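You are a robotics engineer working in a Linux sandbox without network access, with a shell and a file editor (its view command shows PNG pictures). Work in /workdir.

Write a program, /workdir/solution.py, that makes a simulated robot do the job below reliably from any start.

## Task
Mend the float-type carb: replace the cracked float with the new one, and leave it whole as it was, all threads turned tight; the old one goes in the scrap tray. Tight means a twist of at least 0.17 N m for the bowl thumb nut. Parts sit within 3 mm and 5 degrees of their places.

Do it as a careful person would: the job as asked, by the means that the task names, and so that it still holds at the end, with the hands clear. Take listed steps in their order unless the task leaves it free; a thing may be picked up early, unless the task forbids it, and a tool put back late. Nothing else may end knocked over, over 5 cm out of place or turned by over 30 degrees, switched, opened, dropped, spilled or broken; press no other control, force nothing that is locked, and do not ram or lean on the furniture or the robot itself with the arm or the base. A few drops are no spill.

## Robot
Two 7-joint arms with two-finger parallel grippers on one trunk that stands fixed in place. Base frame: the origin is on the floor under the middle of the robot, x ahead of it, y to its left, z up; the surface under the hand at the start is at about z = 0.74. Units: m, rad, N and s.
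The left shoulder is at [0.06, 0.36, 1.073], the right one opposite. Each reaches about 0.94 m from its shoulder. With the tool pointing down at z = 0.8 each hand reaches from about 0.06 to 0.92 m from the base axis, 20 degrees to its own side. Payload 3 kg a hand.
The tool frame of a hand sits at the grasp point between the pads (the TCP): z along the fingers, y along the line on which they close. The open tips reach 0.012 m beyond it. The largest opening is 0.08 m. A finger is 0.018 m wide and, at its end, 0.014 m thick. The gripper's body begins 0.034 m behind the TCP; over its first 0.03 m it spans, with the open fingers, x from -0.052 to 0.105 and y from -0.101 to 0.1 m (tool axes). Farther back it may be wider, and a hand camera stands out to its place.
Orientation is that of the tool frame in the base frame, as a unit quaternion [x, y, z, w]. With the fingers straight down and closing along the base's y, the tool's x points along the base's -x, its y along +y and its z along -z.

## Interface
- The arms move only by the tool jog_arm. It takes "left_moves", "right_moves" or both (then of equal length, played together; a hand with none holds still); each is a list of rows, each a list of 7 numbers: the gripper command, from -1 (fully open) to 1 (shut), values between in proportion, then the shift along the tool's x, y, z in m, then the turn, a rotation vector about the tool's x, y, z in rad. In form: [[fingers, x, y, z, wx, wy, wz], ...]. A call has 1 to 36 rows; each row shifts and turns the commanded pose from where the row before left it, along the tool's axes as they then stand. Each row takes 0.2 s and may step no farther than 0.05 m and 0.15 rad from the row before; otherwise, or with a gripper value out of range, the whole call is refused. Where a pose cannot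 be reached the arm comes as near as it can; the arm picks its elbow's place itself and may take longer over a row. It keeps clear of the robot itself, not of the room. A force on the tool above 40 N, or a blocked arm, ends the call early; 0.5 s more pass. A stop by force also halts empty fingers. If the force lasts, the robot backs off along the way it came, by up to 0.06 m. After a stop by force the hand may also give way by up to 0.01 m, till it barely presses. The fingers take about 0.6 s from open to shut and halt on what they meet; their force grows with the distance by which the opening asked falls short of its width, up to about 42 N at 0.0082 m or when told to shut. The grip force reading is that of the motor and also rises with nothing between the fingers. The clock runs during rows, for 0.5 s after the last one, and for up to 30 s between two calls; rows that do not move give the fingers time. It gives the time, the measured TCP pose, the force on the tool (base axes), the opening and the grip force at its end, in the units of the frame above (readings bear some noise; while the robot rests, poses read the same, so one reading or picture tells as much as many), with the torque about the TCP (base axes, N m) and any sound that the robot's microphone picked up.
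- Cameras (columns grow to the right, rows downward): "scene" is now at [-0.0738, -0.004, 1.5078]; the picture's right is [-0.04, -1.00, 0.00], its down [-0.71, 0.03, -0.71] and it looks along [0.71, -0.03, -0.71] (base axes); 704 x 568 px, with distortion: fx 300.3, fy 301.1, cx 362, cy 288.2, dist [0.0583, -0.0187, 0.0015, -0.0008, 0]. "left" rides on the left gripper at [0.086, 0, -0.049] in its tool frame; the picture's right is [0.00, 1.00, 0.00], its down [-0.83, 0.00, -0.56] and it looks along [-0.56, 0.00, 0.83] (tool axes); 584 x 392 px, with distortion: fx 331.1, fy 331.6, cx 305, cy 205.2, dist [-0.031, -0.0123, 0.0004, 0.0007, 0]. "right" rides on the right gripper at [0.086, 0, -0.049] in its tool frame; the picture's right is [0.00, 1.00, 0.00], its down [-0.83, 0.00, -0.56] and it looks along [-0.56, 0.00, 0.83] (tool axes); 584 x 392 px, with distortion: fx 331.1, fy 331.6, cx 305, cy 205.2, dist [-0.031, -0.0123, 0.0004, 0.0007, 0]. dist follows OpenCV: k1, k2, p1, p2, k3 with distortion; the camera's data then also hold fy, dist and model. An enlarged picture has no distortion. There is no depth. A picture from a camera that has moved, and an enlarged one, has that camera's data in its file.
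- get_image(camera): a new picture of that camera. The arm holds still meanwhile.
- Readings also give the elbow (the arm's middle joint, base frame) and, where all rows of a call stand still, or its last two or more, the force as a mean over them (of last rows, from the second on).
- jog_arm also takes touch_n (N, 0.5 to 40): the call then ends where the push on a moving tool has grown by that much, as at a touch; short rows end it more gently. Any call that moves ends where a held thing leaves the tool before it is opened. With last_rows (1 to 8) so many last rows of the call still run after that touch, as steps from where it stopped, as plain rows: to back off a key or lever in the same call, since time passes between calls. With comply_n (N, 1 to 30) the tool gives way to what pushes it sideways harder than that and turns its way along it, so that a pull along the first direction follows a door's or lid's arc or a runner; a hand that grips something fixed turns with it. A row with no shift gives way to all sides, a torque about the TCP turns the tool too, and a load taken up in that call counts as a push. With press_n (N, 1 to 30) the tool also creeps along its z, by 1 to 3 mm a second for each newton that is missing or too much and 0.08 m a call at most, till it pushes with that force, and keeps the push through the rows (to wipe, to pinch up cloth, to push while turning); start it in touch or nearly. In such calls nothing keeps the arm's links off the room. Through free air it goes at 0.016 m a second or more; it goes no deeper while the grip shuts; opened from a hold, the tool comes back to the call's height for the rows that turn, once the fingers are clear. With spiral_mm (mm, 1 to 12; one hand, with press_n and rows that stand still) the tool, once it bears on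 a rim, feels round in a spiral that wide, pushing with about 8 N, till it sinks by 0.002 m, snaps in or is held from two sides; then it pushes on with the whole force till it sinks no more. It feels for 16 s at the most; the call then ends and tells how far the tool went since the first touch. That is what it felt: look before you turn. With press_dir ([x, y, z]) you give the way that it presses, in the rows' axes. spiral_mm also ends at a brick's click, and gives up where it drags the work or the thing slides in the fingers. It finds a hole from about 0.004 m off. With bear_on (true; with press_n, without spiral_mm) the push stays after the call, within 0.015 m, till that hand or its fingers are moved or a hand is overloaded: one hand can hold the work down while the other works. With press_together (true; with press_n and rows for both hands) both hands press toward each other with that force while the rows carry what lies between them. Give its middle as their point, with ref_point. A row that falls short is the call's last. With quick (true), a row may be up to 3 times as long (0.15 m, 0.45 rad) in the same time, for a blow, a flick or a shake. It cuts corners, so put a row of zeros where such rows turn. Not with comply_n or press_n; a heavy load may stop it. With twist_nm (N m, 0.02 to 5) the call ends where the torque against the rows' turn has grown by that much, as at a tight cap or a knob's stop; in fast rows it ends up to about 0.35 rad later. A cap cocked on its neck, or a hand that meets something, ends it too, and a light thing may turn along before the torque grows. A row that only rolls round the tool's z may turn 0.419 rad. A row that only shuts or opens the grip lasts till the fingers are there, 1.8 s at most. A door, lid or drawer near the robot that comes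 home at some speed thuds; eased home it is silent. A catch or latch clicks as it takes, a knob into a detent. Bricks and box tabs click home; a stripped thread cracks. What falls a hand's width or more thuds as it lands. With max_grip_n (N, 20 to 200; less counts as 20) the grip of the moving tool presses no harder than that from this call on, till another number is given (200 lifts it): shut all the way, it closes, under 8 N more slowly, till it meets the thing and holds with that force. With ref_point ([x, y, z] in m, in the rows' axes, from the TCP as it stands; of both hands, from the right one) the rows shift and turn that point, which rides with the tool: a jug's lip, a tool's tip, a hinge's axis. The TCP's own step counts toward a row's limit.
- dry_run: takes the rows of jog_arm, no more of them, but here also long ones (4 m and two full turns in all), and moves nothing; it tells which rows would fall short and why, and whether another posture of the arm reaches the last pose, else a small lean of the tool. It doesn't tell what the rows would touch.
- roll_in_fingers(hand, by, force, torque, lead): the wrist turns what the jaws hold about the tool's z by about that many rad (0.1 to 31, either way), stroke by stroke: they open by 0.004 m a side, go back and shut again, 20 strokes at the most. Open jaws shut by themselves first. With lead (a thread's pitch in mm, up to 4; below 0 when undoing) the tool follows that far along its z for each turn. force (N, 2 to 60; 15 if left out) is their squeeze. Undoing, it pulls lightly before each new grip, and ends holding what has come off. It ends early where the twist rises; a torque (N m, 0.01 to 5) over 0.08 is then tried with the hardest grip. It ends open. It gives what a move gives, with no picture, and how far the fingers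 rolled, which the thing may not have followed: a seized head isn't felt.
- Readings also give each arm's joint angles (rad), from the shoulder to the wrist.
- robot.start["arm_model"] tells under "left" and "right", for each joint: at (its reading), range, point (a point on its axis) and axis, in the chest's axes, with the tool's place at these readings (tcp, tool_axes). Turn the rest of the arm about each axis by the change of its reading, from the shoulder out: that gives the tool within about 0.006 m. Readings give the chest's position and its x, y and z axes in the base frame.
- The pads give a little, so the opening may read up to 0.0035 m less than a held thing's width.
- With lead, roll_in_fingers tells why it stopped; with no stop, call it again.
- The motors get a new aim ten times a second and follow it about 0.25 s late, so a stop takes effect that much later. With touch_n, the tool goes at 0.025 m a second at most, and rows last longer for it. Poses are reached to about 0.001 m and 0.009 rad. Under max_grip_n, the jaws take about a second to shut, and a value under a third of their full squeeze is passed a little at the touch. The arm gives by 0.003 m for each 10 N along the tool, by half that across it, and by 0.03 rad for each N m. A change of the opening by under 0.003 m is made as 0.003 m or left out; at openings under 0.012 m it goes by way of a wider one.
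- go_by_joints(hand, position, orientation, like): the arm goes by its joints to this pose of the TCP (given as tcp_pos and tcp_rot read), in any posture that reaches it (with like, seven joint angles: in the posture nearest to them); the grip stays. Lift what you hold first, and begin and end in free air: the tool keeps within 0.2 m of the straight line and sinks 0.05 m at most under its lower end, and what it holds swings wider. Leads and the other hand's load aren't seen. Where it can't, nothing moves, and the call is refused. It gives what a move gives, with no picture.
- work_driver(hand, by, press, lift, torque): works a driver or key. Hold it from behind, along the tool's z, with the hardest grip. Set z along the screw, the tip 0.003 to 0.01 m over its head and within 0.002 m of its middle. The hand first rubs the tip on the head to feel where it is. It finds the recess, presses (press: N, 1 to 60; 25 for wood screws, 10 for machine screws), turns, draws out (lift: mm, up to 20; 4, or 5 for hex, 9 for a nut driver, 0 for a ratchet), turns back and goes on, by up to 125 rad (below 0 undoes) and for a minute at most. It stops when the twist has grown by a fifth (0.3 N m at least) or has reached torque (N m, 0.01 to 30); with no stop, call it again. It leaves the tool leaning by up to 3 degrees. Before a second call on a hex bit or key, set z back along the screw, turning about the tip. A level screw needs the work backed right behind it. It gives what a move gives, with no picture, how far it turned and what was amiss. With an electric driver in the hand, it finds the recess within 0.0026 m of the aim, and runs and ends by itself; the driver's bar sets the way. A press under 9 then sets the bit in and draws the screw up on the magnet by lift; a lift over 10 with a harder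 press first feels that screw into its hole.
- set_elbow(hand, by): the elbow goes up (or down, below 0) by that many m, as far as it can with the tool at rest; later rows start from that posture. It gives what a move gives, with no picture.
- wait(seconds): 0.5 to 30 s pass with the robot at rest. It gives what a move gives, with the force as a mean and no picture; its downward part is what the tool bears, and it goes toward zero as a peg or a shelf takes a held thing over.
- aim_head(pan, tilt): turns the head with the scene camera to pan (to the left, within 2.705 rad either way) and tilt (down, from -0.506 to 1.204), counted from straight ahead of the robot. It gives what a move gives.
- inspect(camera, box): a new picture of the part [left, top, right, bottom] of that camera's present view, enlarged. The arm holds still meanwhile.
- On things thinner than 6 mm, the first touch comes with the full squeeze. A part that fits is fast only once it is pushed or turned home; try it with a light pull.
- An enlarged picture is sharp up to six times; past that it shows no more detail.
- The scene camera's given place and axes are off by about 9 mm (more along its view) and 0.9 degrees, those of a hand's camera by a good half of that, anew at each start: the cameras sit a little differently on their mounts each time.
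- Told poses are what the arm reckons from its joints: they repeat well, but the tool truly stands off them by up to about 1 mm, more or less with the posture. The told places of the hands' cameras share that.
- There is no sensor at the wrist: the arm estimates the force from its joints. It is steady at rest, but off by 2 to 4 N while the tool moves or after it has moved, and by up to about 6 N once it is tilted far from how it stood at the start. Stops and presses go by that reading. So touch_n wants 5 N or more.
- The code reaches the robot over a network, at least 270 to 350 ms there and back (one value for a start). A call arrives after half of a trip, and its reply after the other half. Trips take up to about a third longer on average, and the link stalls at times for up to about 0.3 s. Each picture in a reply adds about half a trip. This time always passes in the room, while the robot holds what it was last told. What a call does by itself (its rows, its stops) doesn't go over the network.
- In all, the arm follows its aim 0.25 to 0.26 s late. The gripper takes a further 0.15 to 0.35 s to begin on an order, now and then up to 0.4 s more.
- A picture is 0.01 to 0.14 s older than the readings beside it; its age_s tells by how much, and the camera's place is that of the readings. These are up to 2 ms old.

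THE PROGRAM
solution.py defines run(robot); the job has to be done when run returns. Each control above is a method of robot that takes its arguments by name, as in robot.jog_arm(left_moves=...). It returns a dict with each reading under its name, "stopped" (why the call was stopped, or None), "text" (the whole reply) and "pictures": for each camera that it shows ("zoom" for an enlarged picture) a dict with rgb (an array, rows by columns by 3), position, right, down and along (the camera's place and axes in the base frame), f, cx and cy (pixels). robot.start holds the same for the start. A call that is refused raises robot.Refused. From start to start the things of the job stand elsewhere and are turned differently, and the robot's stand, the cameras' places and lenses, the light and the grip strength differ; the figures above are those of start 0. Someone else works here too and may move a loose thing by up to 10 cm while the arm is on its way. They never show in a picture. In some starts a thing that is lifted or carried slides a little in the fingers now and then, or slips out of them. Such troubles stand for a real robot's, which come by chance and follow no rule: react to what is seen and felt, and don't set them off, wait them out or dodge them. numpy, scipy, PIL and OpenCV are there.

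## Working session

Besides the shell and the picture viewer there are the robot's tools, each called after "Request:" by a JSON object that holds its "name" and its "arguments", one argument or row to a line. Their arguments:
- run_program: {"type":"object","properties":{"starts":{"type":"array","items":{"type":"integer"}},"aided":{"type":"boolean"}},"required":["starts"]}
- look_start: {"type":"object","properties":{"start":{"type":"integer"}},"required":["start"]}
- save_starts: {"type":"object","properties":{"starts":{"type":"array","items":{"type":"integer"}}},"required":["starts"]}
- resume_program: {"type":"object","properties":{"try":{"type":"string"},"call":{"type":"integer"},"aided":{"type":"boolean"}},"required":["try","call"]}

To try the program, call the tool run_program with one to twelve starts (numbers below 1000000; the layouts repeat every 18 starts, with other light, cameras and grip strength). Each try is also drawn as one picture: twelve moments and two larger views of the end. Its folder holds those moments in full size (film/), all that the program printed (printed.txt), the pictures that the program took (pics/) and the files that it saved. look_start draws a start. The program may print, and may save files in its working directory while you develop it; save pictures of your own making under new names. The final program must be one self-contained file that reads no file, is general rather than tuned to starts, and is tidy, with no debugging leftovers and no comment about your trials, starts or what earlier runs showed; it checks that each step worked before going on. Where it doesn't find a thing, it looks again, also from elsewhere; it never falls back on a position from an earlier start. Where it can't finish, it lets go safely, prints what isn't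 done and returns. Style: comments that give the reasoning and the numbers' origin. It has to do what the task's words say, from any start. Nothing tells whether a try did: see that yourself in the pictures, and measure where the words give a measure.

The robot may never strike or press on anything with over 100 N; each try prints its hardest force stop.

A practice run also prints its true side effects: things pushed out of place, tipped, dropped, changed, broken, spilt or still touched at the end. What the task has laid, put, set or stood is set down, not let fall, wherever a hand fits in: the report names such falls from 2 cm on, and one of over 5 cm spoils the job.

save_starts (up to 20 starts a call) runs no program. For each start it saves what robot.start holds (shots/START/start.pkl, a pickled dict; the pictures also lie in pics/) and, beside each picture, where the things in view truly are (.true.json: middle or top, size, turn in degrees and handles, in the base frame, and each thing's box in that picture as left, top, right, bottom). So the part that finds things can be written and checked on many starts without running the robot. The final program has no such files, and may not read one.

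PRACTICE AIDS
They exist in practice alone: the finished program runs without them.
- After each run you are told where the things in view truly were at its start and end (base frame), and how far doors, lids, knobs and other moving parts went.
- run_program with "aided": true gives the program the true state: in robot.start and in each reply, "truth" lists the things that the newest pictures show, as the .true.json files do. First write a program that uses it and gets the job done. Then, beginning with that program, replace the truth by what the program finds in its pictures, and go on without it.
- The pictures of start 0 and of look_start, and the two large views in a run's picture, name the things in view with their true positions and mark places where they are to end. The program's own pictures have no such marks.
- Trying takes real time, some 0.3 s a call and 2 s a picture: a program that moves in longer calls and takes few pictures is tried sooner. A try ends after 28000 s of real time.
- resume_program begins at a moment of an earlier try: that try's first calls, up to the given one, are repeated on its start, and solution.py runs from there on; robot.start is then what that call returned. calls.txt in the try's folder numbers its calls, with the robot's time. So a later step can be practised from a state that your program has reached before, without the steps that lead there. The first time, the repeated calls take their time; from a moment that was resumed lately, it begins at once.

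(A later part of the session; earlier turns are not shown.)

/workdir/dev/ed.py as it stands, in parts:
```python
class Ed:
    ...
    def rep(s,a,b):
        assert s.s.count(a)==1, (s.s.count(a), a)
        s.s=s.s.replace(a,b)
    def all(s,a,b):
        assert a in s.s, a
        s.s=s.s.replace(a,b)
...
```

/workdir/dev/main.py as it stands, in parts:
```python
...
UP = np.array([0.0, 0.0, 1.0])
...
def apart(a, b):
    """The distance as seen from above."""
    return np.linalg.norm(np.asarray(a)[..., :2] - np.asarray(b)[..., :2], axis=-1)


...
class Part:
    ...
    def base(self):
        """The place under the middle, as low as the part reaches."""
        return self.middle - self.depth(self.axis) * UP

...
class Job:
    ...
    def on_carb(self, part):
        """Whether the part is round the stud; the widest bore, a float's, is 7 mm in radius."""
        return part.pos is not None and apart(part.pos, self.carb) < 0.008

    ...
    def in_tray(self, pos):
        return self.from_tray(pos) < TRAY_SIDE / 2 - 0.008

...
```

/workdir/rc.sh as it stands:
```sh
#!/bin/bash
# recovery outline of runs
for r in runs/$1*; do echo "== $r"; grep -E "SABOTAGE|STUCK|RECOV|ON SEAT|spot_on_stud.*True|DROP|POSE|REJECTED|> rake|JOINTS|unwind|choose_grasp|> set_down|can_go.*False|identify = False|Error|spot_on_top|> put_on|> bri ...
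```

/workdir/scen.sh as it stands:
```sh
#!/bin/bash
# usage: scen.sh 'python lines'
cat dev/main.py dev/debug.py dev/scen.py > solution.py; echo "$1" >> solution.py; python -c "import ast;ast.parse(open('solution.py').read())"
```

```bash
cd /workdir; for s in 1 15 7; do ./rc.sh 036_start$s 'SABOTAGE|STUCK|RECOV|POSE|REJECTED|rake|DROP|choose' 150 | head -70; done 2>&1 | head -220
```

```text
== runs/036_start1
35 POSE new float [ 0.6727 -0.0958 0.7499] -> [ 0.6727 -0.0958 0.7501] [0. 0. 1.] TRUE [0.672, -0.096] z[0.74, 0.759] yaw111.0 tilt0
127 < choose_grasp fibre washer True = (right,-0.6981,0) TRUE [0.477, -0.032] z[0.74, 0.744] yaw-90.0 tilt0
140 SABOTAGE washer [0.5423 0.0566 0.7819]
152 POSE fibre washer [0.5418 0.0569 0.7552] -> [0.5418 0.0569 0.7552] [-0.27 -0.08 0.96] TRUE [0.54, 0.057] z[0.754, 0.758] yaw-50.0 tilt0
152 RECOVERED [0.5424 0.0571 0.7533]
159 POSE fibre washer [0.542 0.0568 0.7554] -> [0.542 0.0568 0.7554] [-0.31 -0.01 0.95] TRUE [0.54, 0.057] z[0.754, 0.758] yaw-50.0 tilt0
159 < choose_grasp fibre washer True = None TRUE [0.54, 0.057] z[0.754, 0.758] yaw-50.0 tilt0
159 > rake fibre washer
166 POSE fibre washer [0.5418 0.0568 0.7546] -> [0.5418 0.0568 0.7546] [-0.27 -0.08 0.96] TRUE [0.54, 0.057] z[0.754, 0.758] yaw-50.0 tilt0
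166 < choose_grasp fibre washer True = None TRUE [0.54, 0.057] z[0.754, 0.758] yaw-50.0 tilt0
166 > rake fibre washer
173 POSE fibre washer [0.5417 0.0572 0.7554] -> [0.5417 0.0572 0.7554] [-0.27 -0.08 0.96] TRUE [0.54, 0.057] z[0.754, 0.758] yaw-50.0 tilt0
173 < choose_grasp fibre washer True = None TRUE [0.54, 0.057] z[0.754, 0.758] yaw-50.0 tilt0
173 > rake fibre washer
180 POSE fibre washer [0.5416 0.0569 0.7558] -> [0.5416 0.0569 0.7558] [-0.31 -0.01 0.95] TRUE [0.54, 0.057] z[0.754, 0.758] yaw-50.0 tilt0
180 < choose_grasp fibre washer True = None TRUE [0.54, 0.057] z[0.754, 0.758] yaw-50.0 tilt0
180 > rake fibre washer
187 POSE fibre washer [0.5422 0.0566 0.7547] -> [0.5422 0.0566 0.7547] [-0.31 -0.01 0.95] TRUE [0.54, 0.057] z[0.754, 0.758] yaw-50.0 tilt0
187 < choose_grasp fibre washer True = None TRUE [0.54, 0.057] z[0.754, 0.758] yaw-50.0 tilt0
187 > rake fibre washer
194 POSE fibre washer [0.5418 0.0569 0.7557] -> [0.5418 0.0569 0.7557] [-0.31 -0.01 0.95] TRUE [0.54, 0.057] z[0.754, 0.758] yaw-50.0 tilt0
194 < choose_grasp fibre washer True = None TRUE [0.54, 0.057] z[0.754, 0.758] yaw-50.0 tilt0
194 > rake fibre washer
208 POSE fibre washer [0.5418 0.0569 0.7549] -> [0.5418 0.0569 0.7549] [-0.15 -0.08 0.99] TRUE [0.54, 0.057] z[0.754, 0.758] yaw-50.0 tilt0
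208 RECOVERED [0.5421 0.057 0.7529]
215 POSE fibre washer [0.5419 0.0568 0.7547] -> [0.5419 0.0568 0.7547] [-0.27 -0.08 0.96] TRUE [0.54, 0.057] z[0.754, 0.758] yaw-50.0 tilt0
215 < choose_grasp fibre washer True = None TRUE [0.54, 0.057] z[0.754, 0.758] yaw-50.0 tilt0
215 > rake fibre washer
222 POSE fibre washer [0.5425 0.0568 0.7541] -> [0.5425 0.0568 0.7541] [-0.28 -0.08 0.96] TRUE [0.54, 0.057] z[0.754, 0.758] yaw-50.0 tilt0
222 < choose_grasp fibre washer True = None TRUE [0.54, 0.057] z[0.754, 0.758] yaw-50.0 tilt0
222 > rake fibre washer
229 POSE fibre washer [0.542 0.0567 0.7549] -> [0.542 0.0567 0.7549] [-0.31 -0.01 0.95] TRUE [0.54, 0.057] z[0.754, 0.758] yaw-50.0 tilt0
229 < choose_grasp fibre washer True = None TRUE [0.54, 0.057] z[0.754, 0.758] yaw-50.0 tilt0
229 > rake fibre washer
236 POSE fibre washer [0.5413 0.0569 0.7565] -> [0.5413 0.0569 0.7565] [-0.31 -0.01 0.95] TRUE [0.54, 0.057] z[0.754, 0.758] yaw-50.0 tilt0
236 < choose_grasp fibre washer True = None TRUE [0.54, 0.057] z[0.754, 0.758] yaw-50.0 tilt0
236 > rake fibre washer
243 POSE fibre washer [0.5415 0.0568 0.7558] -> [0.5415 0.0568 0.7558] [-0.31 -0.01 0.95] TRUE [0.54, 0.057] z[0.754, 0.758] yaw-50.0 tilt0
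243 < choose_grasp fibre washer True = None TRUE [0.54, 0.057] z[0.754, 0.758] yaw-50.0 tilt0
243 > rake fibre washer
250 POSE fibre washer [0.5415 0.0569 0.7561] -> [0.5415 0.0569 0.7561] [-0.32 -0.01 0.95] TRUE [0.54, 0.057] z[0.754, 0.758] yaw-50.0 tilt0
250 < choose_grasp fibre washer True = None TRUE [0.54, 0.057] z[0.754, 0.758] yaw-50.0 tilt0
250 > rake fibre washer
264 POSE fibre washer [0.5414 0.0572 0.7561] -> [0.5414 0.0572 0.7561] [-0.14 -0.08 0.99] TRUE [0.54, 0.057] z[0.754, 0.758] yaw-50.0 tilt0
264 RECOVERED [0.5417 0.0574 0.7541]
310 REJECTED thumb nut [0.7178 0.1961 0.7019] [0.84 1.69 0.66] TRUE [0.541, 0.056] z[0.74, 0.754] yaw92.0 tilt0
== runs/036_start15
35 POSE new float [0.5437 0.0153 0.7499] -> [0.5437 0.0153 0.7498] [0. 0. 1.] TRUE [0.544, 0.015] z[0.74, 0.759] yaw-25.0 tilt0
105 DROP fibre washer between [ 0.5408 -0.0641 0.9007] [ 0.5394 -0.0647 0.7662]
111 POSE fibre washer [ 0.5237 -0.0669 0.7422] -> [ 0.5237 -0.0669 0.7423] [0. 0. 1.] TRUE [0.524, -0.067] z[0.74, 0.744] yaw39.0 tilt0
130 POSE float bowl [0.4997 0.0804 0.7563] -> [0.4997 0.0804 0.7564] [0. 0. 1.] TRUE [0.5, 0.081] z[0.74, 0.778] yaw-90.0 tilt0
132 < choose_grasp fibre washer True = (right,-0.6981,0) TRUE [0.524, -0.067] z[0.74, 0.744] yaw39.0 tilt0
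144 SABOTAGE washer [ 0.4932 -0.0316 0.7816]
147 DROP fibre washer between [ 0.4935 -0.0312 0.8997] [ 0.493 -0.0316 0.7821]
155 POSE fibre washer [ 0.4943 -0.0316 0.7556] -> [ 0.4943 -0.0316 0.7556] [-0.29 -0.01 0.96] TRUE [0.494, -0.031] z[0.754, 0.758] yaw70.0 tilt0
155 < choose_grasp fibre washer True = None TRUE [0.494, -0.031] z[0.754, 0.758] yaw70.0 tilt0
155 > rake fibre washer
162 POSE fibre washer [ 0.4943 -0.0316 0.7558] -> [ 0.4943 -0.0316 0.7558] [-0.29 -0.01 0.96] TRUE [0.494, -0.031] z[0.754, 0.758] yaw70.0 tilt0
162 < choose_grasp fibre washer True = None TRUE [0.494, -0.031] z[0.754, 0.758] yaw70.0 tilt0
162 > rake fibre washer
169 POSE fibre washer [ 0.4945 -0.0315 0.7557] -> [ 0.4945 -0.0315 0.7557] [-0.29 -0.01 0.96] TRUE [0.494, -0.031] z[0.754, 0.758] yaw70.0 tilt0
169 < choose_grasp fibre washer True = None TRUE [0.494, -0.031] z[0.754, 0.758] yaw70.0 tilt0
169 > rake fibre washer
176 POSE fibre washer [ 0.4948 -0.0316 0.7546] -> [ 0.4948 -0.0316 0.7546] [-0.29 -0.01 0.96] TRUE [0.494, -0.031] z[0.754, 0.758] yaw70.0 tilt0
176 < choose_grasp fibre washer True = None TRUE [0.494, -0.031] z[0.754, 0.758] yaw70.0 tilt0
176 > rake fibre washer
183 POSE fibre washer [ 0.4939 -0.0315 0.7565] -> [ 0.4939 -0.0315 0.7565] [-0.29 -0.01 0.96] TRUE [0.494, -0.031] z[0.754, 0.758] yaw70.0 tilt0
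184 < choose_grasp fibre washer True = (right,0.01889,0.35) TRUE [0.494, -0.031] z[0.754, 0.758] yaw70.0 tilt0
200 DROP fibre washer between [ 0.5199 -0.0003 0.9001] [ 0.5274 -0.0404 0.901 ]
== runs/036_start15
35 POSE new float [0.5437 0.0153 0.7499] -> [0.5437 0.0153 0.7498] [0. 0. 1.] TRUE [0.544, 0.015] z[0.74, 0.759] yaw-25.0 tilt0
105 DROP fibre washer between [ 0.5408 -0.0641 0.9007] [ 0.5394 -0.0647 0.7662]
111 POSE fibre washer [ 0.5237 -0.0669 0.7422] -> [ 0.5237 -0.0669 0.7423] [0. 0. 1.] TRUE [0.524, -0.067] z[0.74, 0.744] yaw39.0 tilt0
130 POSE float bowl [0.4997 0.0804 0.7563] -> [0.4997 0.0804 0.7564] [0. 0. 1.] TRUE [0.5, 0.081] z[0.74, 0.778] yaw-90.0 tilt0
132 < choose_grasp fibre washer True = (right,-0.6981,0) TRUE [0.524, -0.067] z[0.74, 0.744] yaw39.0 tilt0
144 SABOTAGE washer [ 0.4932 -0.0316 0.7816]
147 DROP fibre washer between [ 0.4935 -0.0312 0.8997] [ 0.493 -0.0316 0.7821]
155 POSE fibre washer [ 0.4943 -0.0316 0.7556] -> [ 0.4943 -0.0316 0.7556] [-0.29 -0.01 0.96] TRUE [0.494, -0.031] z[0.754, 0.758] yaw70.0 tilt0
155 < choose_grasp fibre washer True = None TRUE [0.494, -0.031] z[0.754, 0.758] yaw70.0 tilt0
155 > rake fibre washer
162 POSE fibre washer [ 0.4943 -0.0316 0.7558] -> [ 0.4943 -0.0316 0.7558] [-0.29 -0.01 0.96] TRUE [0.494, -0.031] z[0.754, 0.758] yaw70.0 tilt0
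162 < choose_grasp fibre washer True = None TRUE [0.494, -0.031] z[0.754, 0.758] yaw70.0 tilt0
162 > rake fibre washer
169 POSE fibre washer [ 0.4945 -0.0315 0.7557] -> [ 0.4945 -0.0315 0.7557] [-0.29 -0.01 0.96] TRUE [0.494, -0.031] z[0.754, 0.758] yaw70.0 tilt0
169 < choose_grasp fibre washer True = None TRUE [0.494, -0.031] z[0.754, 0.758] yaw70.0 tilt0
169 > rake fibre washer
176 POSE fibre washer [ 0.4948 -0.0316 0.7546] -> [ 0.4948 -0.0316 0.7546] [-0.29 -0.01 0.96] TRUE [0.494, -0.031] z[0.754, 0.758] yaw70.0 tilt0
176 < choose_grasp fibre washer True = None TRUE [0.494, -0.031] z[0.754, 0.758] yaw70.0 tilt0
176 > rake fibre washer
183 POSE fibre washer [ 0.4939 -0.0315 0.7565] -> [ 0.4939 -0.0315 0.7565] [-0.29 -0.01 0.96] TRUE [0.494, -0.031] z[0.754, 0.758] yaw70.0 tilt0
184 < choose_grasp fibre washer True = (right,0.01889,0.35) TRUE [0.494, -0.031] z[0.754, 0.758] yaw70.0 tilt0
200 DROP fibre washer between [ 0.5199 -0.0003 0.9001] [ 0.5274 -0.0404 0.901 ]
205 POSE fibre washer [ 0.5202 -0.0163 0.7429] -> [ 0.5202 -0.0163 0.7423] [0. 0. 1.] TRUE [0.521, -0.016] z[0.74, 0.744] yaw52.0 tilt0
205 RECOVERED [ 0.5202 -0.0163 0.7403]
207 < choose_grasp fibre washer True = (right,0.8727,0) TRUE [0.521, -0.016] z[0.74, 0.744] yaw52.0 tilt0
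220 SABOTAGE washer [0.5477 0.0163 0.7866]
244 POSE fibre washer [0.5482 0.0161 0.7599] -> [0.5482 0.0161 0.7599] [-0.3 -0. 0.95] TRUE [0.547, 0.017] z[0.759, 0.763] yaw1.0 tilt0
244 < choose_grasp fibre washer False = None TRUE [0.547, 0.017] z[0.759, 0.763] yaw1.0 tilt0
257 POSE fibre washer [0.5478 0.0167 0.7612] -> [0.5478 0.0167 0.7612] [-0.32 -0. 0.95] TRUE [0.547, 0.017] z[0.759, 0.763] yaw1.0 tilt0
258 < choose_grasp fibre washer False = (right,-0.3383,0.35) TRUE [0.547, 0.017] z[0.759, 0.763] yaw1.0 tilt0
282 POSE fibre washer [ 0.5313 -0.0977 0.7418] -> [ 0.5313 -0.0977 0.7423] [0. 0. 1.] TRUE [0.532, -0.098] z[0.74, 0.744] yaw22.0 tilt0
282 RECOVERED [ 0.5313 -0.0977 0.7403]
284 < choose_grasp fibre washer True = (right,0,0) TRUE [0.532, -0.098] z[0.74, 0.744] yaw22.0 tilt0
293 SABOTAGE washer [0.5117 0.0814 0.8056]
348 POSE fibre washer [0.5148 0.0814 0.7794] -> [0.5148 0.0814 0.7794] [ 0.14 -0. 0.99] TRUE [0.515, 0.082] z[0.775, 0.783] yaw22.0 tilt8
349 < choose_grasp fibre washer False = (right,2.249,0.87) TRUE [0.515, 0.082] z[0.775, 0.783] yaw22.0 tilt8
373 POSE fibre washer [ 0.5071 -0.1289 0.7428] -> [ 0.5071 -0.1289 0.7423] [0. 0. 1.] TRUE [0.508, -0.129] z[0.74, 0.744] yaw-110.0 tilt0
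373 RECOVERED [ 0.5071 -0.1289 0.7403]
375 < choose_grasp thumb nut True = (right,0.6981,0) TRUE [0.492, -0.032] z[0.74, 0.754] yaw106.0 tilt0
382 SABOTAGE nut [0.5467 0.0163 0.7878]
445 POSE thumb nut [0.546 0.0255 0.7643] -> [0.546 0.0255 0.7643] [0. 0. 1.] TRUE [0.546, 0.026] z[0.755, 0.769] yaw117.0 tilt0
445 < choose_grasp thumb nut False = None TRUE [0.546, 0.026] z[0.755, 0.769] yaw117.0 tilt0
476 RECOVERED [0.5489 0.0266 0.7403]
507 < choose_grasp thumb nut True = None TRUE [0.546, 0.026] z[0.755, 0.769] yaw117.0 tilt0
507 > rake thumb nut
538 < choose_grasp thumb nut True = None TRUE [0.546, 0.026] z[0.755, 0.769] yaw117.0 tilt0
538 > rake thumb nut
569 < choose_grasp thumb nut True = None TRUE [0.546, 0.026] z[0.755, 0.769] yaw117.0 tilt0
569 > rake thumb nut
600 < choose_grasp thumb nut True = None TRUE [0.546, 0.026] z[0.755, 0.769] yaw117.0 tilt0
600 > rake thumb nut
631 < choose_grasp thumb nut True = None TRUE [0.546, 0.026] z[0.755, 0.769] yaw117.0 tilt0
631 > rake thumb nut
662 < choose_grasp thumb nut True = None TRUE [0.546, 0.026] z[0.755, 0.769] yaw117.0 tilt0
662 > rake thumb nut
720 POSE thumb nut [0.5461 0.0255 0.7638] -> [0.5461 0.0255 0.7638] [0. 0. 1.] TRUE [0.546, 0.026] z[0.755, 0.769] yaw117.0 tilt0
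720 < choose_grasp thumb nut False = None TRUE [0.546, 0.026] z[0.755, 0.769] yaw117.0 tilt0
751 RECOVERED [0.5491 0.0266 0.7403]
757 < choose_grasp fibre washer True = (right,0,0) TRUE [0.508, -0.129] z[0.74, 0.744] yaw-110.0 tilt0
766 SABOTAGE washer [ 0.713 -0.148 0.7876]
776 POSE fibre washer [ 0.7119 -0.1487 0.7459] -> [ 0.7119 -0.1487 0.7463] [0. 0. 1.] TRUE [0.712, -0.149] z[0.744, 0.748] yaw-126.0 tilt0
781 < choose_grasp fibre washer False = (right,0.8727,-0.5) TRUE [0.712, -0.149] z[0.744, 0.748] yaw-126.0 tilt0
791 POSE fibre washer [ 0.682 -0.151 0.7455] -> [ 0.682 -0.151 0.7463] [0. 0. 1.] TRUE [0.682, -0.151] z[0.744, 0.748] yaw-127.0 tilt0
791 < choose_grasp fibre washer False = None TRUE [0.682, -0.151] z[0.744, 0.748] yaw-127.0 tilt0
791 > rake fibre washer
802 POSE fibre washer [ 0.7045 -0.1637 0.7459] -> [ 0.7045 -0.1637 0.7463] [0. 0. 1.] TRUE [0.705, -0.164] z[0.744, 0.748] yaw-127.0 tilt0
802 < choose_grasp fibre washer False = (right,-0.6981,0) TRUE [0.705, -0.164] z[0.744, 0.748] yaw-127.0 tilt0
825 RECOVERED [ 0.5397 -0.065 0.7403]
832 POSE new float [0.5454 0.0248 0.7501] -> [0.5454 0.0248 0.7498] [0. 0. 1.] TRUE [0.546, 0.025] z[0.74, 0.759] yaw-18.0 tilt0
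== runs/036_start7
35 POSE new float [0.4898 0.0553 0.7497] -> [0.4898 0.0553 0.7499] [0. 0. 1.] TRUE [0.489, 0.056] z[0.74, 0.759] yaw130.0 tilt0
127 < choose_grasp fibre washer True = (right,0,0) TRUE [0.492, -0.082] z[0.74, 0.744] yaw-90.0 tilt0
135 SABOTAGE washer [ 0.5428 -0.0816 0.7817]
145 POSE fibre washer [ 0.5441 -0.0814 0.7554] -> [ 0.5441 -0.0814 0.7554] [-0.31 -0.01 0.95] TRUE [0.542, -0.081] z[0.754, 0.758] yaw-90.0 tilt0
145 RECOVERED [ 0.5447 -0.0814 0.7535]
150 POSE fibre washer [ 0.5441 -0.0815 0.7552] -> [ 0.5441 -0.0815 0.7552] [-0.31 -0.02 0.95] TRUE [0.542, -0.081] z[0.754, 0.758] yaw-90.0 tilt0
150 < choose_grasp fibre washer True = None TRUE [0.542, -0.081] z[0.754, 0.758] yaw-90.0 tilt0
150 > rake fibre washer
155 POSE fibre washer [ 0.544 -0.0814 0.7554] -> [ 0.544 -0.0814 0.7554] [-0.3 -0.02 0.95] TRUE [0.542, -0.081] z[0.754, 0.758] yaw-90.0 tilt0
155 < choose_grasp fibre washer True = None TRUE [0.542, -0.081] z[0.754, 0.758] yaw-90.0 tilt0
155 > rake fibre washer
160 POSE fibre washer [ 0.5439 -0.0815 0.7557] -> [ 0.5439 -0.0815 0.7557] [-0.3 -0.02 0.95] TRUE [0.542, -0.081] z[0.754, 0.758] yaw-90.0 tilt0
160 < choose_grasp fibre washer True = None TRUE [0.542, -0.081] z[0.754, 0.758] yaw-90.0 tilt0
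160 > rake fibre washer
165 POSE fibre washer [ 0.544 -0.0812 0.7557] -> [ 0.544 -0.0812 0.7557] [-0.3 -0.01 0.95] TRUE [0.542, -0.081] z[0.754, 0.758] yaw-90.0 tilt0
165 < choose_grasp fibre washer True = None TRUE [0.542, -0.081] z[0.754, 0.758] yaw-90.0 tilt0
165 > rake fibre washer
170 POSE fibre washer [ 0.5443 -0.0817 0.755 ] -> [ 0.5443 -0.0817 0.755 ] [-0.3 -0.02 0.95] TRUE [0.542, -0.081] z[0.754, 0.758] yaw-90.0 tilt0
170 < choose_grasp fibre washer True = None TRUE [0.542, -0.081] z[0.754, 0.758] yaw-90.0 tilt0
170 > rake fibre washer
175 POSE fibre washer [ 0.5441 -0.0816 0.7555] -> [ 0.5441 -0.0816 0.7555] [-0.3 -0.02 0.95] TRUE [0.542, -0.081] z[0.754, 0.758] yaw-90.0 tilt0
175 < choose_grasp fibre washer True = None TRUE [0.542, -0.081] z[0.754, 0.758] yaw-90.0 tilt0
175 > rake fibre washer
189 POSE fibre washer [ 0.5434 -0.0811 0.7571] -> [ 0.5434 -0.0811 0.7571] [-0.2 0.01 0.98] TRUE [0.542, -0.081] z[0.754, 0.758] yaw-90.0 tilt0
189 < choose_grasp fibre washer False = (right,-0.02703,0) TRUE [0.542, -0.081] z[0.754, 0.758] yaw-90.0 tilt0
215 POSE fibre washer [ 0.4835 -0.0825 0.7432] -> [ 0.4835 -0.0825 0.7424] [0. 0. 1.] TRUE [0.483, -0.083] z[0.74, 0.744] yaw-57.0 tilt0
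215 RECOVERED [ 0.4835 -0.0825 0.7404]
217 < choose_grasp fibre washer True = (right,0,0) TRUE [0.483, -0.083] z[0.74, 0.744] yaw-57.0 tilt0
225 SABOTAGE washer [0.5766 0.0392 0.8057]
259 REJECTED fibre washer [ 0.6049 -0.2398 0.726 ] [-1.59 0.76 -0.95] TRUE [0.576, 0.038] z[0.775, 0.784] yaw-70.0 tilt10
275 POSE fibre washer [0.5766 0.0387 0.7803] -> [0.5766 0.0387 0.7803] [ 0.2 -0.03 0.98] TRUE [0.576, 0.038] z[0.775, 0.784] yaw-70.0 tilt10
280 < choose_grasp fibre washer False = (right,0.5615,-0.5) TRUE [0.576, 0.038] z[0.775, 0.784] yaw-70.0 tilt10
304 POSE fibre washer [ 0.4919 -0.0822 0.7429] -> [ 0.4919 -0.0822 0.7424] [0. 0. 1.] TRUE [0.492, -0.082] z[0.74, 0.744] yaw-109.0 tilt0
304 RECOVERED [ 0.4919 -0.0822 0.7404]
306 < choose_grasp thumb nut True = (right,0.5236,0) TRUE [0.541, -0.082] z[0.74, 0.754] yaw91.0 tilt0
313 SABOTAGE nut [0.4928 0.0563 0.7879]
368 POSE thumb nut [0.4893 0.0559 0.7642] -> [0.4893 0.0559 0.7642] [0. 0. 1.] TRUE [0.489, 0.056] z[0.755, 0.769] yaw63.0 tilt0
368 < choose_grasp thumb nut False = None TRUE [0.489, 0.056] z[0.755, 0.769] yaw63.0 tilt0
414 POSE thumb nut [0.4895 0.0558 0.7636] -> [0.4895 0.0558 0.7636] [0. 0. 1.] TRUE [0.489, 0.056] z[0.755, 0.769] yaw63.0 tilt0
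414 < choose_grasp thumb nut False = None TRUE [0.489, 0.056] z[0.755, 0.769] yaw63.0 tilt0
463 POSE thumb nut [0.4893 0.0557 0.7643] -> [0.4893 0.0557 0.7643] [0. 0. 1.] TRUE [0.489, 0.056] z[0.755, 0.769] yaw63.0 tilt0
463 < choose_grasp thumb nut False = None TRUE [0.489, 0.056] z[0.755, 0.769] yaw63.0 tilt0
508 POSE thumb nut [0.4894 0.0558 0.764 ] -> [0.4894 0.0558 0.764 ] [0. 0. 1.] TRUE [0.489, 0.056] z[0.755, 0.769] yaw63.0 tilt0
508 < choose_grasp thumb nut False = None TRUE [0.489, 0.056] z[0.755, 0.769] yaw63.0 tilt0
553 POSE thumb nut [0.4898 0.0557 0.7632] -> [0.4898 0.0557 0.7632] [0. 0. 1.] TRUE [0.489, 0.056] z[0.755, 0.769] yaw63.0 tilt0
557 < choose_grasp thumb nut False = None TRUE [0.489, 0.056] z[0.755, 0.769] yaw63.0 tilt0
607 POSE thumb nut [0.4891 0.0557 0.7643] -> [0.4891 0.0557 0.7643] [0. 0. 1.] TRUE [0.489, 0.056] z[0.755, 0.769] yaw63.0 tilt0
607 < choose_grasp thumb nut False = None TRUE [0.489, 0.056] z[0.755, 0.769] yaw63.0 tilt0
651 POSE thumb nut [0.4896 0.0557 0.7637] -> [0.4896 0.0557 0.7637] [0. 0. 1.] TRUE [0.489, 0.056] z[0.755, 0.769] yaw63.0 tilt0
651 < choose_grasp thumb nut False = None TRUE [0.489, 0.056] z[0.755, 0.769] yaw63.0 tilt0
696 POSE thumb nut [0.4888 0.056 0.765 ] -> [0.4888 0.056 0.765 ] [0. 0. 1.] TRUE [0.489, 0.056] z[0.755, 0.769] yaw63.0 tilt0
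697 < choose_grasp thumb nut False = (right,0,-0.5) TRUE [0.489, 0.056] z[0.755, 0.769] yaw63.0 tilt0
742 POSE thumb nut [0.4894 0.0559 0.764 ] -> [0.4894 0.0559 0.764 ] [0. 0. 1.] TRUE [0.489, 0.056] z[0.755, 0.769] yaw63.0 tilt0
742 < choose_grasp thumb nut False = None TRUE [0.489, 0.056] z[0.755, 0.769] yaw63.0 tilt0
787 POSE thumb nut [0.4893 0.0559 0.7641] -> [0.4893 0.0559 0.7641] [0. 0. 1.] TRUE [0.489, 0.056] z[0.755, 0.769] yaw63.0 tilt0
791 < choose_grasp thumb nut False = None TRUE [0.489, 0.056] z[0.755, 0.769] yaw63.0 tilt0
841 POSE thumb nut [0.4897 0.0558 0.7634] -> [0.4897 0.0558 0.7634] [0. 0. 1.] TRUE [0.489, 0.056] z[0.755, 0.769] yaw63.0 tilt0
841 < choose_grasp thumb nut False = None TRUE [0.489, 0.056] z[0.755, 0.769] yaw63.0 tilt0
885 POSE thumb nut [0.4892 0.0559 0.7646] -> [0.4892 0.0559 0.7646] [0. 0. 1.] TRUE [0.489, 0.056] z[0.755, 0.769] yaw63.0 tilt0
885 < choose_grasp thumb nut False = None TRUE [0.489, 0.056] z[0.755, 0.769] yaw63.0 tilt0
929 POSE thumb nut [0.4888 0.056 0.7651] -> [0.4888 0.056 0.7651] [0. 0. 1.] TRUE [0.489, 0.056] z[0.755, 0.769] yaw63.0 tilt0
930 < choose_grasp thumb nut False = (right,0,-0.5) TRUE [0.489, 0.056] z[0.755, 0.769] yaw63.0 tilt0
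952 RECOVERED [ 0.5427 -0.0885 0.7404]
954 < choose_grasp thumb nut True = (right,0.5236,0) TRUE [0.542, -0.089] z[0.74, 0.754] yaw63.0 tilt0
961 SABOTAGE nut [ 0.6375 -0.2639 0.7889]
971 POSE thumb nut [ 0.6374 -0.264 0.7536] -> [ 0.6374 -0.264 0.7539] [0. 0. 1.] TRUE [0.637, -0.264] z[0.744, 0.758] yaw33.0 tilt0
976 < choose_grasp thumb nut False = (right,0.5236,-0.5) TRUE [0.637, -0.264] z[0.744, 0.758] yaw33.0 tilt0
994 RECOVERED [ 0.5417 -0.0999 0.7404]
996 < choose_grasp fibre washer True = (right,0,0) TRUE [0.492, -0.082] z[0.74, 0.744] yaw-109.0 tilt0
```

```bash
cd /workdir/dev; cp main.py main_036.py; cat ed.py; python - <<'EOF'
from ed import Ed
with Ed() as e:
    e.rep('''    def on_bench(self, part):
        """Whether the part is down on the bench, or on something lower than any of the other parts but the washer."""
        return part.base[2] < self.table + 0.012 and not self.in_tray(part.middle)

    def ledges(self, part):
        """Where a part may come to rest above the floor: on the bowl, the float, the bare carb, or a loose part."""
        heights = (self.bowl.seat + 0.036, self.new.seat + self.new.height, self.bowl.seat + 0.002)
        loose = [other for other in self.parts if other.pos is not None and not self.on_carb(other)]
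        return [self.carb + height * UP for height in heights] + [other.top for other in loose if other is not part]
''', '''    def loose_parts(self, without):
        return [part for part in self.parts if part is not without and part.pos is not None and not self.on_carb(part)]

    def on_bench(self, part):
        """Whether the part is down on the bench (or the 6 mm plate), and neither in the tray nor over another part."""
        return part.base[2] < self.table + 0.012 and not self.in_tray(part.middle) and all(
            apart(part.middle, other.middle) > max(part.radius, other.radius) for other in self.loose_parts(part))

    def ledges(self, part):
        """Where a part may come to rest above the floor: on the bowl, the float, the bare carb, or a loose part."""
        heights = (self.bowl.seat + 0.036, self.new.seat + self.new.height, self.bowl.seat + 0.002)
        return [self.carb + height * UP for height in heights] + [other.top for other in self.loose_parts(part)]
''')
    e.rep('''        Two looks give the axis to about 0.08 rad and the height to 4 mm; less than that is taken as error.
        """
        axis = axis / np.copysign(np.linalg.norm(axis), axis[2] if part.reversible else 1)
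        axis = UP if axis[2] > np.cos(0.08) else axis
''', '''        Two looks give the axis to about 0.08 rad and the height to 4 mm; less than that is taken as error. Right on
        top of another part the two outlines mingle, and the axis is four times less sure.
        """
        axis = axis / np.copysign(np.linalg.norm(axis), axis[2] if part.reversible else 1)
        stacked = any(apart(middle, other.middle) < other.radius for other in self.loose_parts(part))
        axis = UP if axis[2] > np.cos(0.35 if stacked else 0.08) else axis
''')
EOF
cd ..; awk 'length>120' dev/main.py | head; ./scen.sh "_lay(('nut','washer','bowl'), [('washer',_atop('nut')),('washer',_atop('new',0.004)),('washer',_atop('bowl',0.012)),('new',_atop('nut',0.0))])"
```

```text
class Ed:
    def __init__(s, path='/workdir/dev/main.py'): s.path=path; s.s=open(path).read()
    def rep(s,a,b):
        assert s.s.count(a)==1, (s.s.count(a), a)
        s.s=s.s.replace(a,b)
    def all(s,a,b):
        assert a in s.s, a
        s.s=s.s.replace(a,b)
    def between(s,a,b,new):
        assert s.s.count(a)==1, (s.s.count(a), a)
        i=s.s.index(a); j=s.s.index(b,i); s.s=s.s[:i]+new+s.s[j:]
    def __enter__(s): return s
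    def __exit__(s,t,*a):
        if t is None: open(s.path,'w').write(s.s)
```

Request:
{"name": "run_program", "arguments": {
  "starts": [1,7],
  "aided": true
}}

```text
start 1: the program ran to its end; ended at 762 s after 455 calls; force stops 0; side effects: none; picture: runs/037_start1/film.png
truly, at the start (base frame, m): new float middle [0.672, -0.096, 0.749], turned 111.0 degrees; float bowl middle [0.67, 0.0, 0.817], turned -90.0 degrees; fiber washer middle [0.67, 0.0, 0.838], turned -90.0 degrees; bowl thumb nut middle [0.67, 0.0, 0.847], turned -90.0 degrees; scrap tray top [0.564, -0.109, 0.744], turned -80.0 degrees; scrap tray middle [0.564, -0.109, 0.754], turned -80.0 degrees; head nut middle [0.59, 0.33, 0.748], turned -90.0 degrees; washer peg middle [0.681, 0.177, 0.754], turned -116.0 degrees; push rod middle [0.773, 0.271, 0.801], turned -90.0 degrees; head nut middle [0.59, 0.38, 0.748], turned -90.0 degrees; rocker arm middle [0.685, 0.295, 0.746], turned -90.0 degrees; push rod middle [0.774, 0.321, 0.801], turned -90.0 degrees; rocker arm middle [0.685, 0.35, 0.746], turned -90.0 degrees; head nut middle [0.59, 0.43, 0.748], turned -90.0 degrees; rocker nut middle [0.65, 0.415, 0.749], turned -90.0 degrees
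truly, at the end (base frame, m): new float middle [0.412, 0.101, 0.749], turned 41.0 degrees; float bowl middle [0.492, 0.113, 0.759], turned -90.0 degrees; fiber washer middle [0.48, -0.032, 0.742], turned 112.0 degrees; bowl thumb nut middle [0.533, 0.055, 0.747], turned 91.0 degrees; cracked float middle [0.67, 0.0, 0.811], turned -90.0 degrees; scrap tray top [0.564, -0.109, 0.744], turned -80.0 degrees; head nut middle [0.59, 0.48, 0.748], turned -90.0 degrees; head nut middle [0.59, 0.43, 0.748], turned -90.0 degrees; head nut middle [0.59, 0.38, 0.748], turned -90.0 degrees; head nut middle [0.59, 0.33, 0.748], turned -90.0 degrees; rocker nut middle [0.65, 0.47, 0.749], turned -90.0 degrees; rocker nut middle [0.65, 0.415, 0.749], turned -90.0 degrees; blue valve spring middle [0.71, 0.47, 0.752], turned -90.0 degrees; blue valve spring middle [0.71, 0.415, 0.752], turned -90.0 degrees; rocker arm middle [0.685, 0.35, 0.746], turned -90.0 degrees
Stopped: Stuck('scenario over'). Not done: take the thumb nut off; take the washer off; take the bowl off; lay the cracked float in the scrap tray; fit the new float; put the bowl back; put the washer back; screw the thumb nut on tight
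t 761.7 calls 455

start 7: the program ran to its end; ended at 587 s after 378 calls; force stops 0; side effects: none; picture: runs/037_start7/film.png
truly, at the start (base frame, m): new float middle [0.489, 0.056, 0.749], turned 130.0 degrees; float bowl middle [0.67, -0.05, 0.817], turned -90.0 degrees; fiber washer middle [0.67, -0.05, 0.838], turned -90.0 degrees; bowl thumb nut middle [0.67, -0.05, 0.847], turned -90.0 degrees; scrap tray top [0.628, -0.277, 0.744], turned -116.0 degrees; head nut middle [0.59, 0.28, 0.748], turned -90.0 degrees; washer peg middle [0.691, 0.141, 0.754], turned -74.0 degrees; push rod middle [0.773, 0.221, 0.801], turned -90.0 degrees; rocker arm middle [0.685, 0.245, 0.746], turned -90.0 degrees; head nut middle [0.59, 0.33, 0.748], turned -90.0 degrees; push rod middle [0.774, 0.271, 0.801], turned -90.0 degrees; rocker arm middle [0.685, 0.3, 0.746], turned -90.0 degrees; rocker nut middle [0.65, 0.365, 0.749], turned -90.0 degrees; head nut middle [0.59, 0.38, 0.748], turned -90.0 degrees; push rod stand middle [0.775, 0.245, 0.758], turned -90.0 degrees; scrap tray middle [0.628, -0.277, 0.754], turned -116.0 degrees
truly, at the end (base frame, m): new float middle [0.543, 0.034, 0.752], turned 99.0 degrees; float bowl middle [0.493, -0.13, 0.759], turned -90.0 degrees; fiber washer middle [0.54, 0.014, 0.742], turned -80.0 degrees; bowl thumb nut middle [0.587, -0.048, 0.747], turned -139.0 degrees; cracked float middle [0.67, -0.05, 0.811], turned -90.0 degrees; scrap tray top [0.628, -0.277, 0.744], turned -116.0 degrees; head nut middle [0.59, 0.43, 0.748], turned -90.0 degrees; head nut middle [0.59, 0.38, 0.748], turned -90.0 degrees; head nut middle [0.59, 0.33, 0.748], turned -90.0 degrees; rocker nut middle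 [0.65, 0.42, 0.749], turned -90.0 degrees; rocker nut middle [0.65, 0.365, 0.749], turned -90.0 degrees; head nut middle [0.59, 0.28, 0.748], turned -90.0 degrees; scrap tray middle [0.628, -0.277, 0.754], turned -116.0 degrees; blue valve spring middle [0.71, 0.42, 0.752], turned -90.0 degrees; blue valve spring middle [0.71, 0.365, 0.752], turned -90.0 degrees
DROP 87 thumb nut [ 0.67  -0.052  0.9  ] [ 0.579 -0.049  0.902]
The thumb nut slipped out of the fingers.
DROP 369 new float [0.485 0.014 0.9  ] [0.485 0.014 0.845]
The new float slipped out of the fingers.
Stopped: Stuck('scenario over'). Not done: take the thumb nut off; take the washer off; take the bowl off; lay the cracked float in the scrap tray; fit the new float; put the bowl back; put the washer back; screw the thumb nut on tight
t 586.5 calls 378
```

```bash
cd /workdir; ./rc.sh 037_ 'SABOTAGE|STUCK|RECOV|POSE|REJECTED|rake|DROP|choose' 150
```

```text
== runs/037_start1
35 POSE new float [ 0.6723 -0.0958 0.7499] -> [ 0.6723 -0.0958 0.75 ] [0. 0. 1.] TRUE [0.672, -0.096] z[0.74, 0.759] yaw111.0 tilt0
127 < choose_grasp fibre washer True = (right,-0.6981,0) TRUE [0.476, -0.031] z[0.74, 0.744] yaw-90.0 tilt0
137 SABOTAGE washer [0.5346 0.0563 0.7818]
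149 POSE fibre washer [0.5355 0.056 0.7549] -> [0.5355 0.056 0.7549] [0. 0. 1.] TRUE [0.534, 0.056] z[0.754, 0.758] yaw-50.0 tilt0
149 < choose_grasp fibre washer False = (right,-0.3491,0) TRUE [0.534, 0.056] z[0.754, 0.758] yaw-50.0 tilt0
172 RECOVERED [ 0.4755 -0.0321 0.7405]
174 < choose_grasp fibre washer True = (right,-0.6981,0) TRUE [0.476, -0.032] z[0.74, 0.744] yaw-29.0 tilt0
187 SABOTAGE washer [ 0.6763 -0.0948 0.7868]
227 POSE fibre washer [ 0.6763 -0.0942 0.7612] -> [ 0.6763 -0.0942 0.7612] [0. 0. 1.] TRUE [0.676, -0.094] z[0.759, 0.763] yaw12.0 tilt0
231 < choose_grasp fibre washer False = (right,-0.8727,0) TRUE [0.676, -0.094] z[0.759, 0.763] yaw12.0 tilt0
252 RECOVERED [ 0.4764 -0.0326 0.7405]
254 < choose_grasp fibre washer True = (right,-0.6981,0) TRUE [0.476, -0.032] z[0.74, 0.744] yaw62.0 tilt0
266 SABOTAGE washer [0.5038 0.1134 0.8058]
316 POSE fibre washer [0.5045 0.1135 0.7795] -> [0.5045 0.1135 0.7795] [0. 0. 1.] TRUE [0.504, 0.113] z[0.775, 0.784] yaw102.0 tilt10
320 < choose_grasp fibre washer False = (right,0,0) TRUE [0.504, 0.113] z[0.775, 0.784] yaw102.0 tilt10
375 POSE fibre washer [0.504 0.1137 0.7808] -> [0.504 0.1137 0.7808] [0. 0. 1.] TRUE [0.504, 0.113] z[0.775, 0.784] yaw102.0 tilt10
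375 < choose_grasp fibre washer False = (right,0,0) TRUE [0.504, 0.113] z[0.775, 0.784] yaw102.0 tilt10
393 RECOVERED [ 0.4796 -0.0324 0.7405]
397 < choose_grasp new float True = (right,1.92,0) TRUE [0.673, -0.096] z[0.74, 0.759] yaw111.0 tilt0
404 SABOTAGE new [0.5326 0.0563 0.7895]
431 POSE new float [0.5328 0.0564 0.7656] -> [0.5328 0.0564 0.7656] [0. 0. 1.] TRUE [0.532, 0.056] z[0.754, 0.773] yaw1.0 tilt0
433 < choose_grasp new float False = (right,-0.6981,0) TRUE [0.532, 0.056] z[0.754, 0.773] yaw1.0 tilt0
452 RECOVERED [0.4114 0.1005 0.7405]
== runs/037_start7
35 POSE new float [0.4897 0.0554 0.7497] -> [0.4897 0.0554 0.75 ] [0. 0. 1.] TRUE [0.489, 0.056] z[0.74, 0.759] yaw130.0 tilt0
87 DROP thumb nut between [ 0.67 -0.0517 0.9003] [ 0.5788 -0.0494 0.9015]
92 POSE thumb nut [ 0.5879 -0.0485 0.7488] -> [ 0.5879 -0.0485 0.75 ] [0. 0. 1.] TRUE [0.587, -0.048] z[0.74, 0.754] yaw-139.0 tilt0
124 < choose_grasp fibre washer True = (right,0.6981,0) TRUE [0.541, -0.082] z[0.74, 0.744] yaw-90.0 tilt0
134 SABOTAGE washer [ 0.5899 -0.0475 0.7818]
170 POSE fibre washer [ 0.5903 -0.0471 0.7562] -> [ 0.5903 -0.0471 0.7562] [0. 0. 1.] TRUE [0.59, -0.047] z[0.754, 0.758] yaw-130.0 tilt0
170 < choose_grasp fibre washer False = (right,0,0) TRUE [0.59, -0.047] z[0.754, 0.758] yaw-130.0 tilt0
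190 RECOVERED [0.5406 0.0132 0.7405]
192 < choose_grasp fibre washer True = (right,-0.1745,0) TRUE [0.54, 0.013] z[0.74, 0.744] yaw-101.0 tilt0
205 SABOTAGE washer [0.4937 0.0564 0.7868]
215 POSE fibre washer [0.4935 0.056 0.7609] -> [0.4935 0.056 0.7609] [0. 0. 1.] TRUE [0.492, 0.056] z[0.759, 0.763] yaw-91.0 tilt0
219 < choose_grasp fibre washer False = (right,0,0) TRUE [0.492, 0.056] z[0.759, 0.763] yaw-91.0 tilt0
240 RECOVERED [0.5403 0.0136 0.7405]
242 < choose_grasp fibre washer True = (right,-0.1745,0) TRUE [0.54, 0.014] z[0.74, 0.744] yaw-91.0 tilt0
255 SABOTAGE washer [ 0.5055 -0.1288 0.8058]
293 REJECTED fibre washer [ 0.606 -0.2412 0.7229] [-1.59 0.76 -0.95] TRUE [0.506, -0.128] z[0.776, 0.783] yaw-81.0 tilt9
309 POSE fibre washer [ 0.5063 -0.1285 0.78 ] -> [ 0.5063 -0.1285 0.78 ] [0. 0. 1.] TRUE [0.506, -0.128] z[0.776, 0.783] yaw-81.0 tilt9
309 < choose_grasp fibre washer False = (right,0,0) TRUE [0.506, -0.128] z[0.776, 0.783] yaw-81.0 tilt9
329 RECOVERED [0.54 0.0138 0.7405]
333 < choose_grasp new float True = (right,0,0) TRUE [0.489, 0.056] z[0.74, 0.759] yaw130.0 tilt0
340 SABOTAGE new [ 0.5879 -0.0475 0.7895]
355 POSE new float [ 0.5909 -0.0461 0.7623] -> [ 0.5909 -0.0461 0.7623] [0. 0. 1.] TRUE [0.589, -0.047] z[0.754, 0.773] yaw130.0 tilt0
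357 < choose_grasp new float False = (right,0.5236,0) TRUE [0.589, -0.047] z[0.754, 0.773] yaw130.0 tilt0
369 DROP new float between [0.4854 0.0144 0.9003] [0.4848 0.0145 0.8454]
375 POSE new float [0.5436 0.034 0.7529] -> [0.5436 0.034 0.7523] [0.03 0.13 0.99] TRUE [0.543, 0.034] z[0.739, 0.765] yaw99.0 tilt8
375 RECOVERED [0.5433 0.0328 0.7429]
```

```bash
cd /workdir; cp dev/main.py solution.py; cp dev/main.py dev/main_038.py; python -m pyflakes solution.py 2>&1 | head; python -c "import solution"; rm -rf __pycache__
```

```text
python3.13: No module named pyflakes
```

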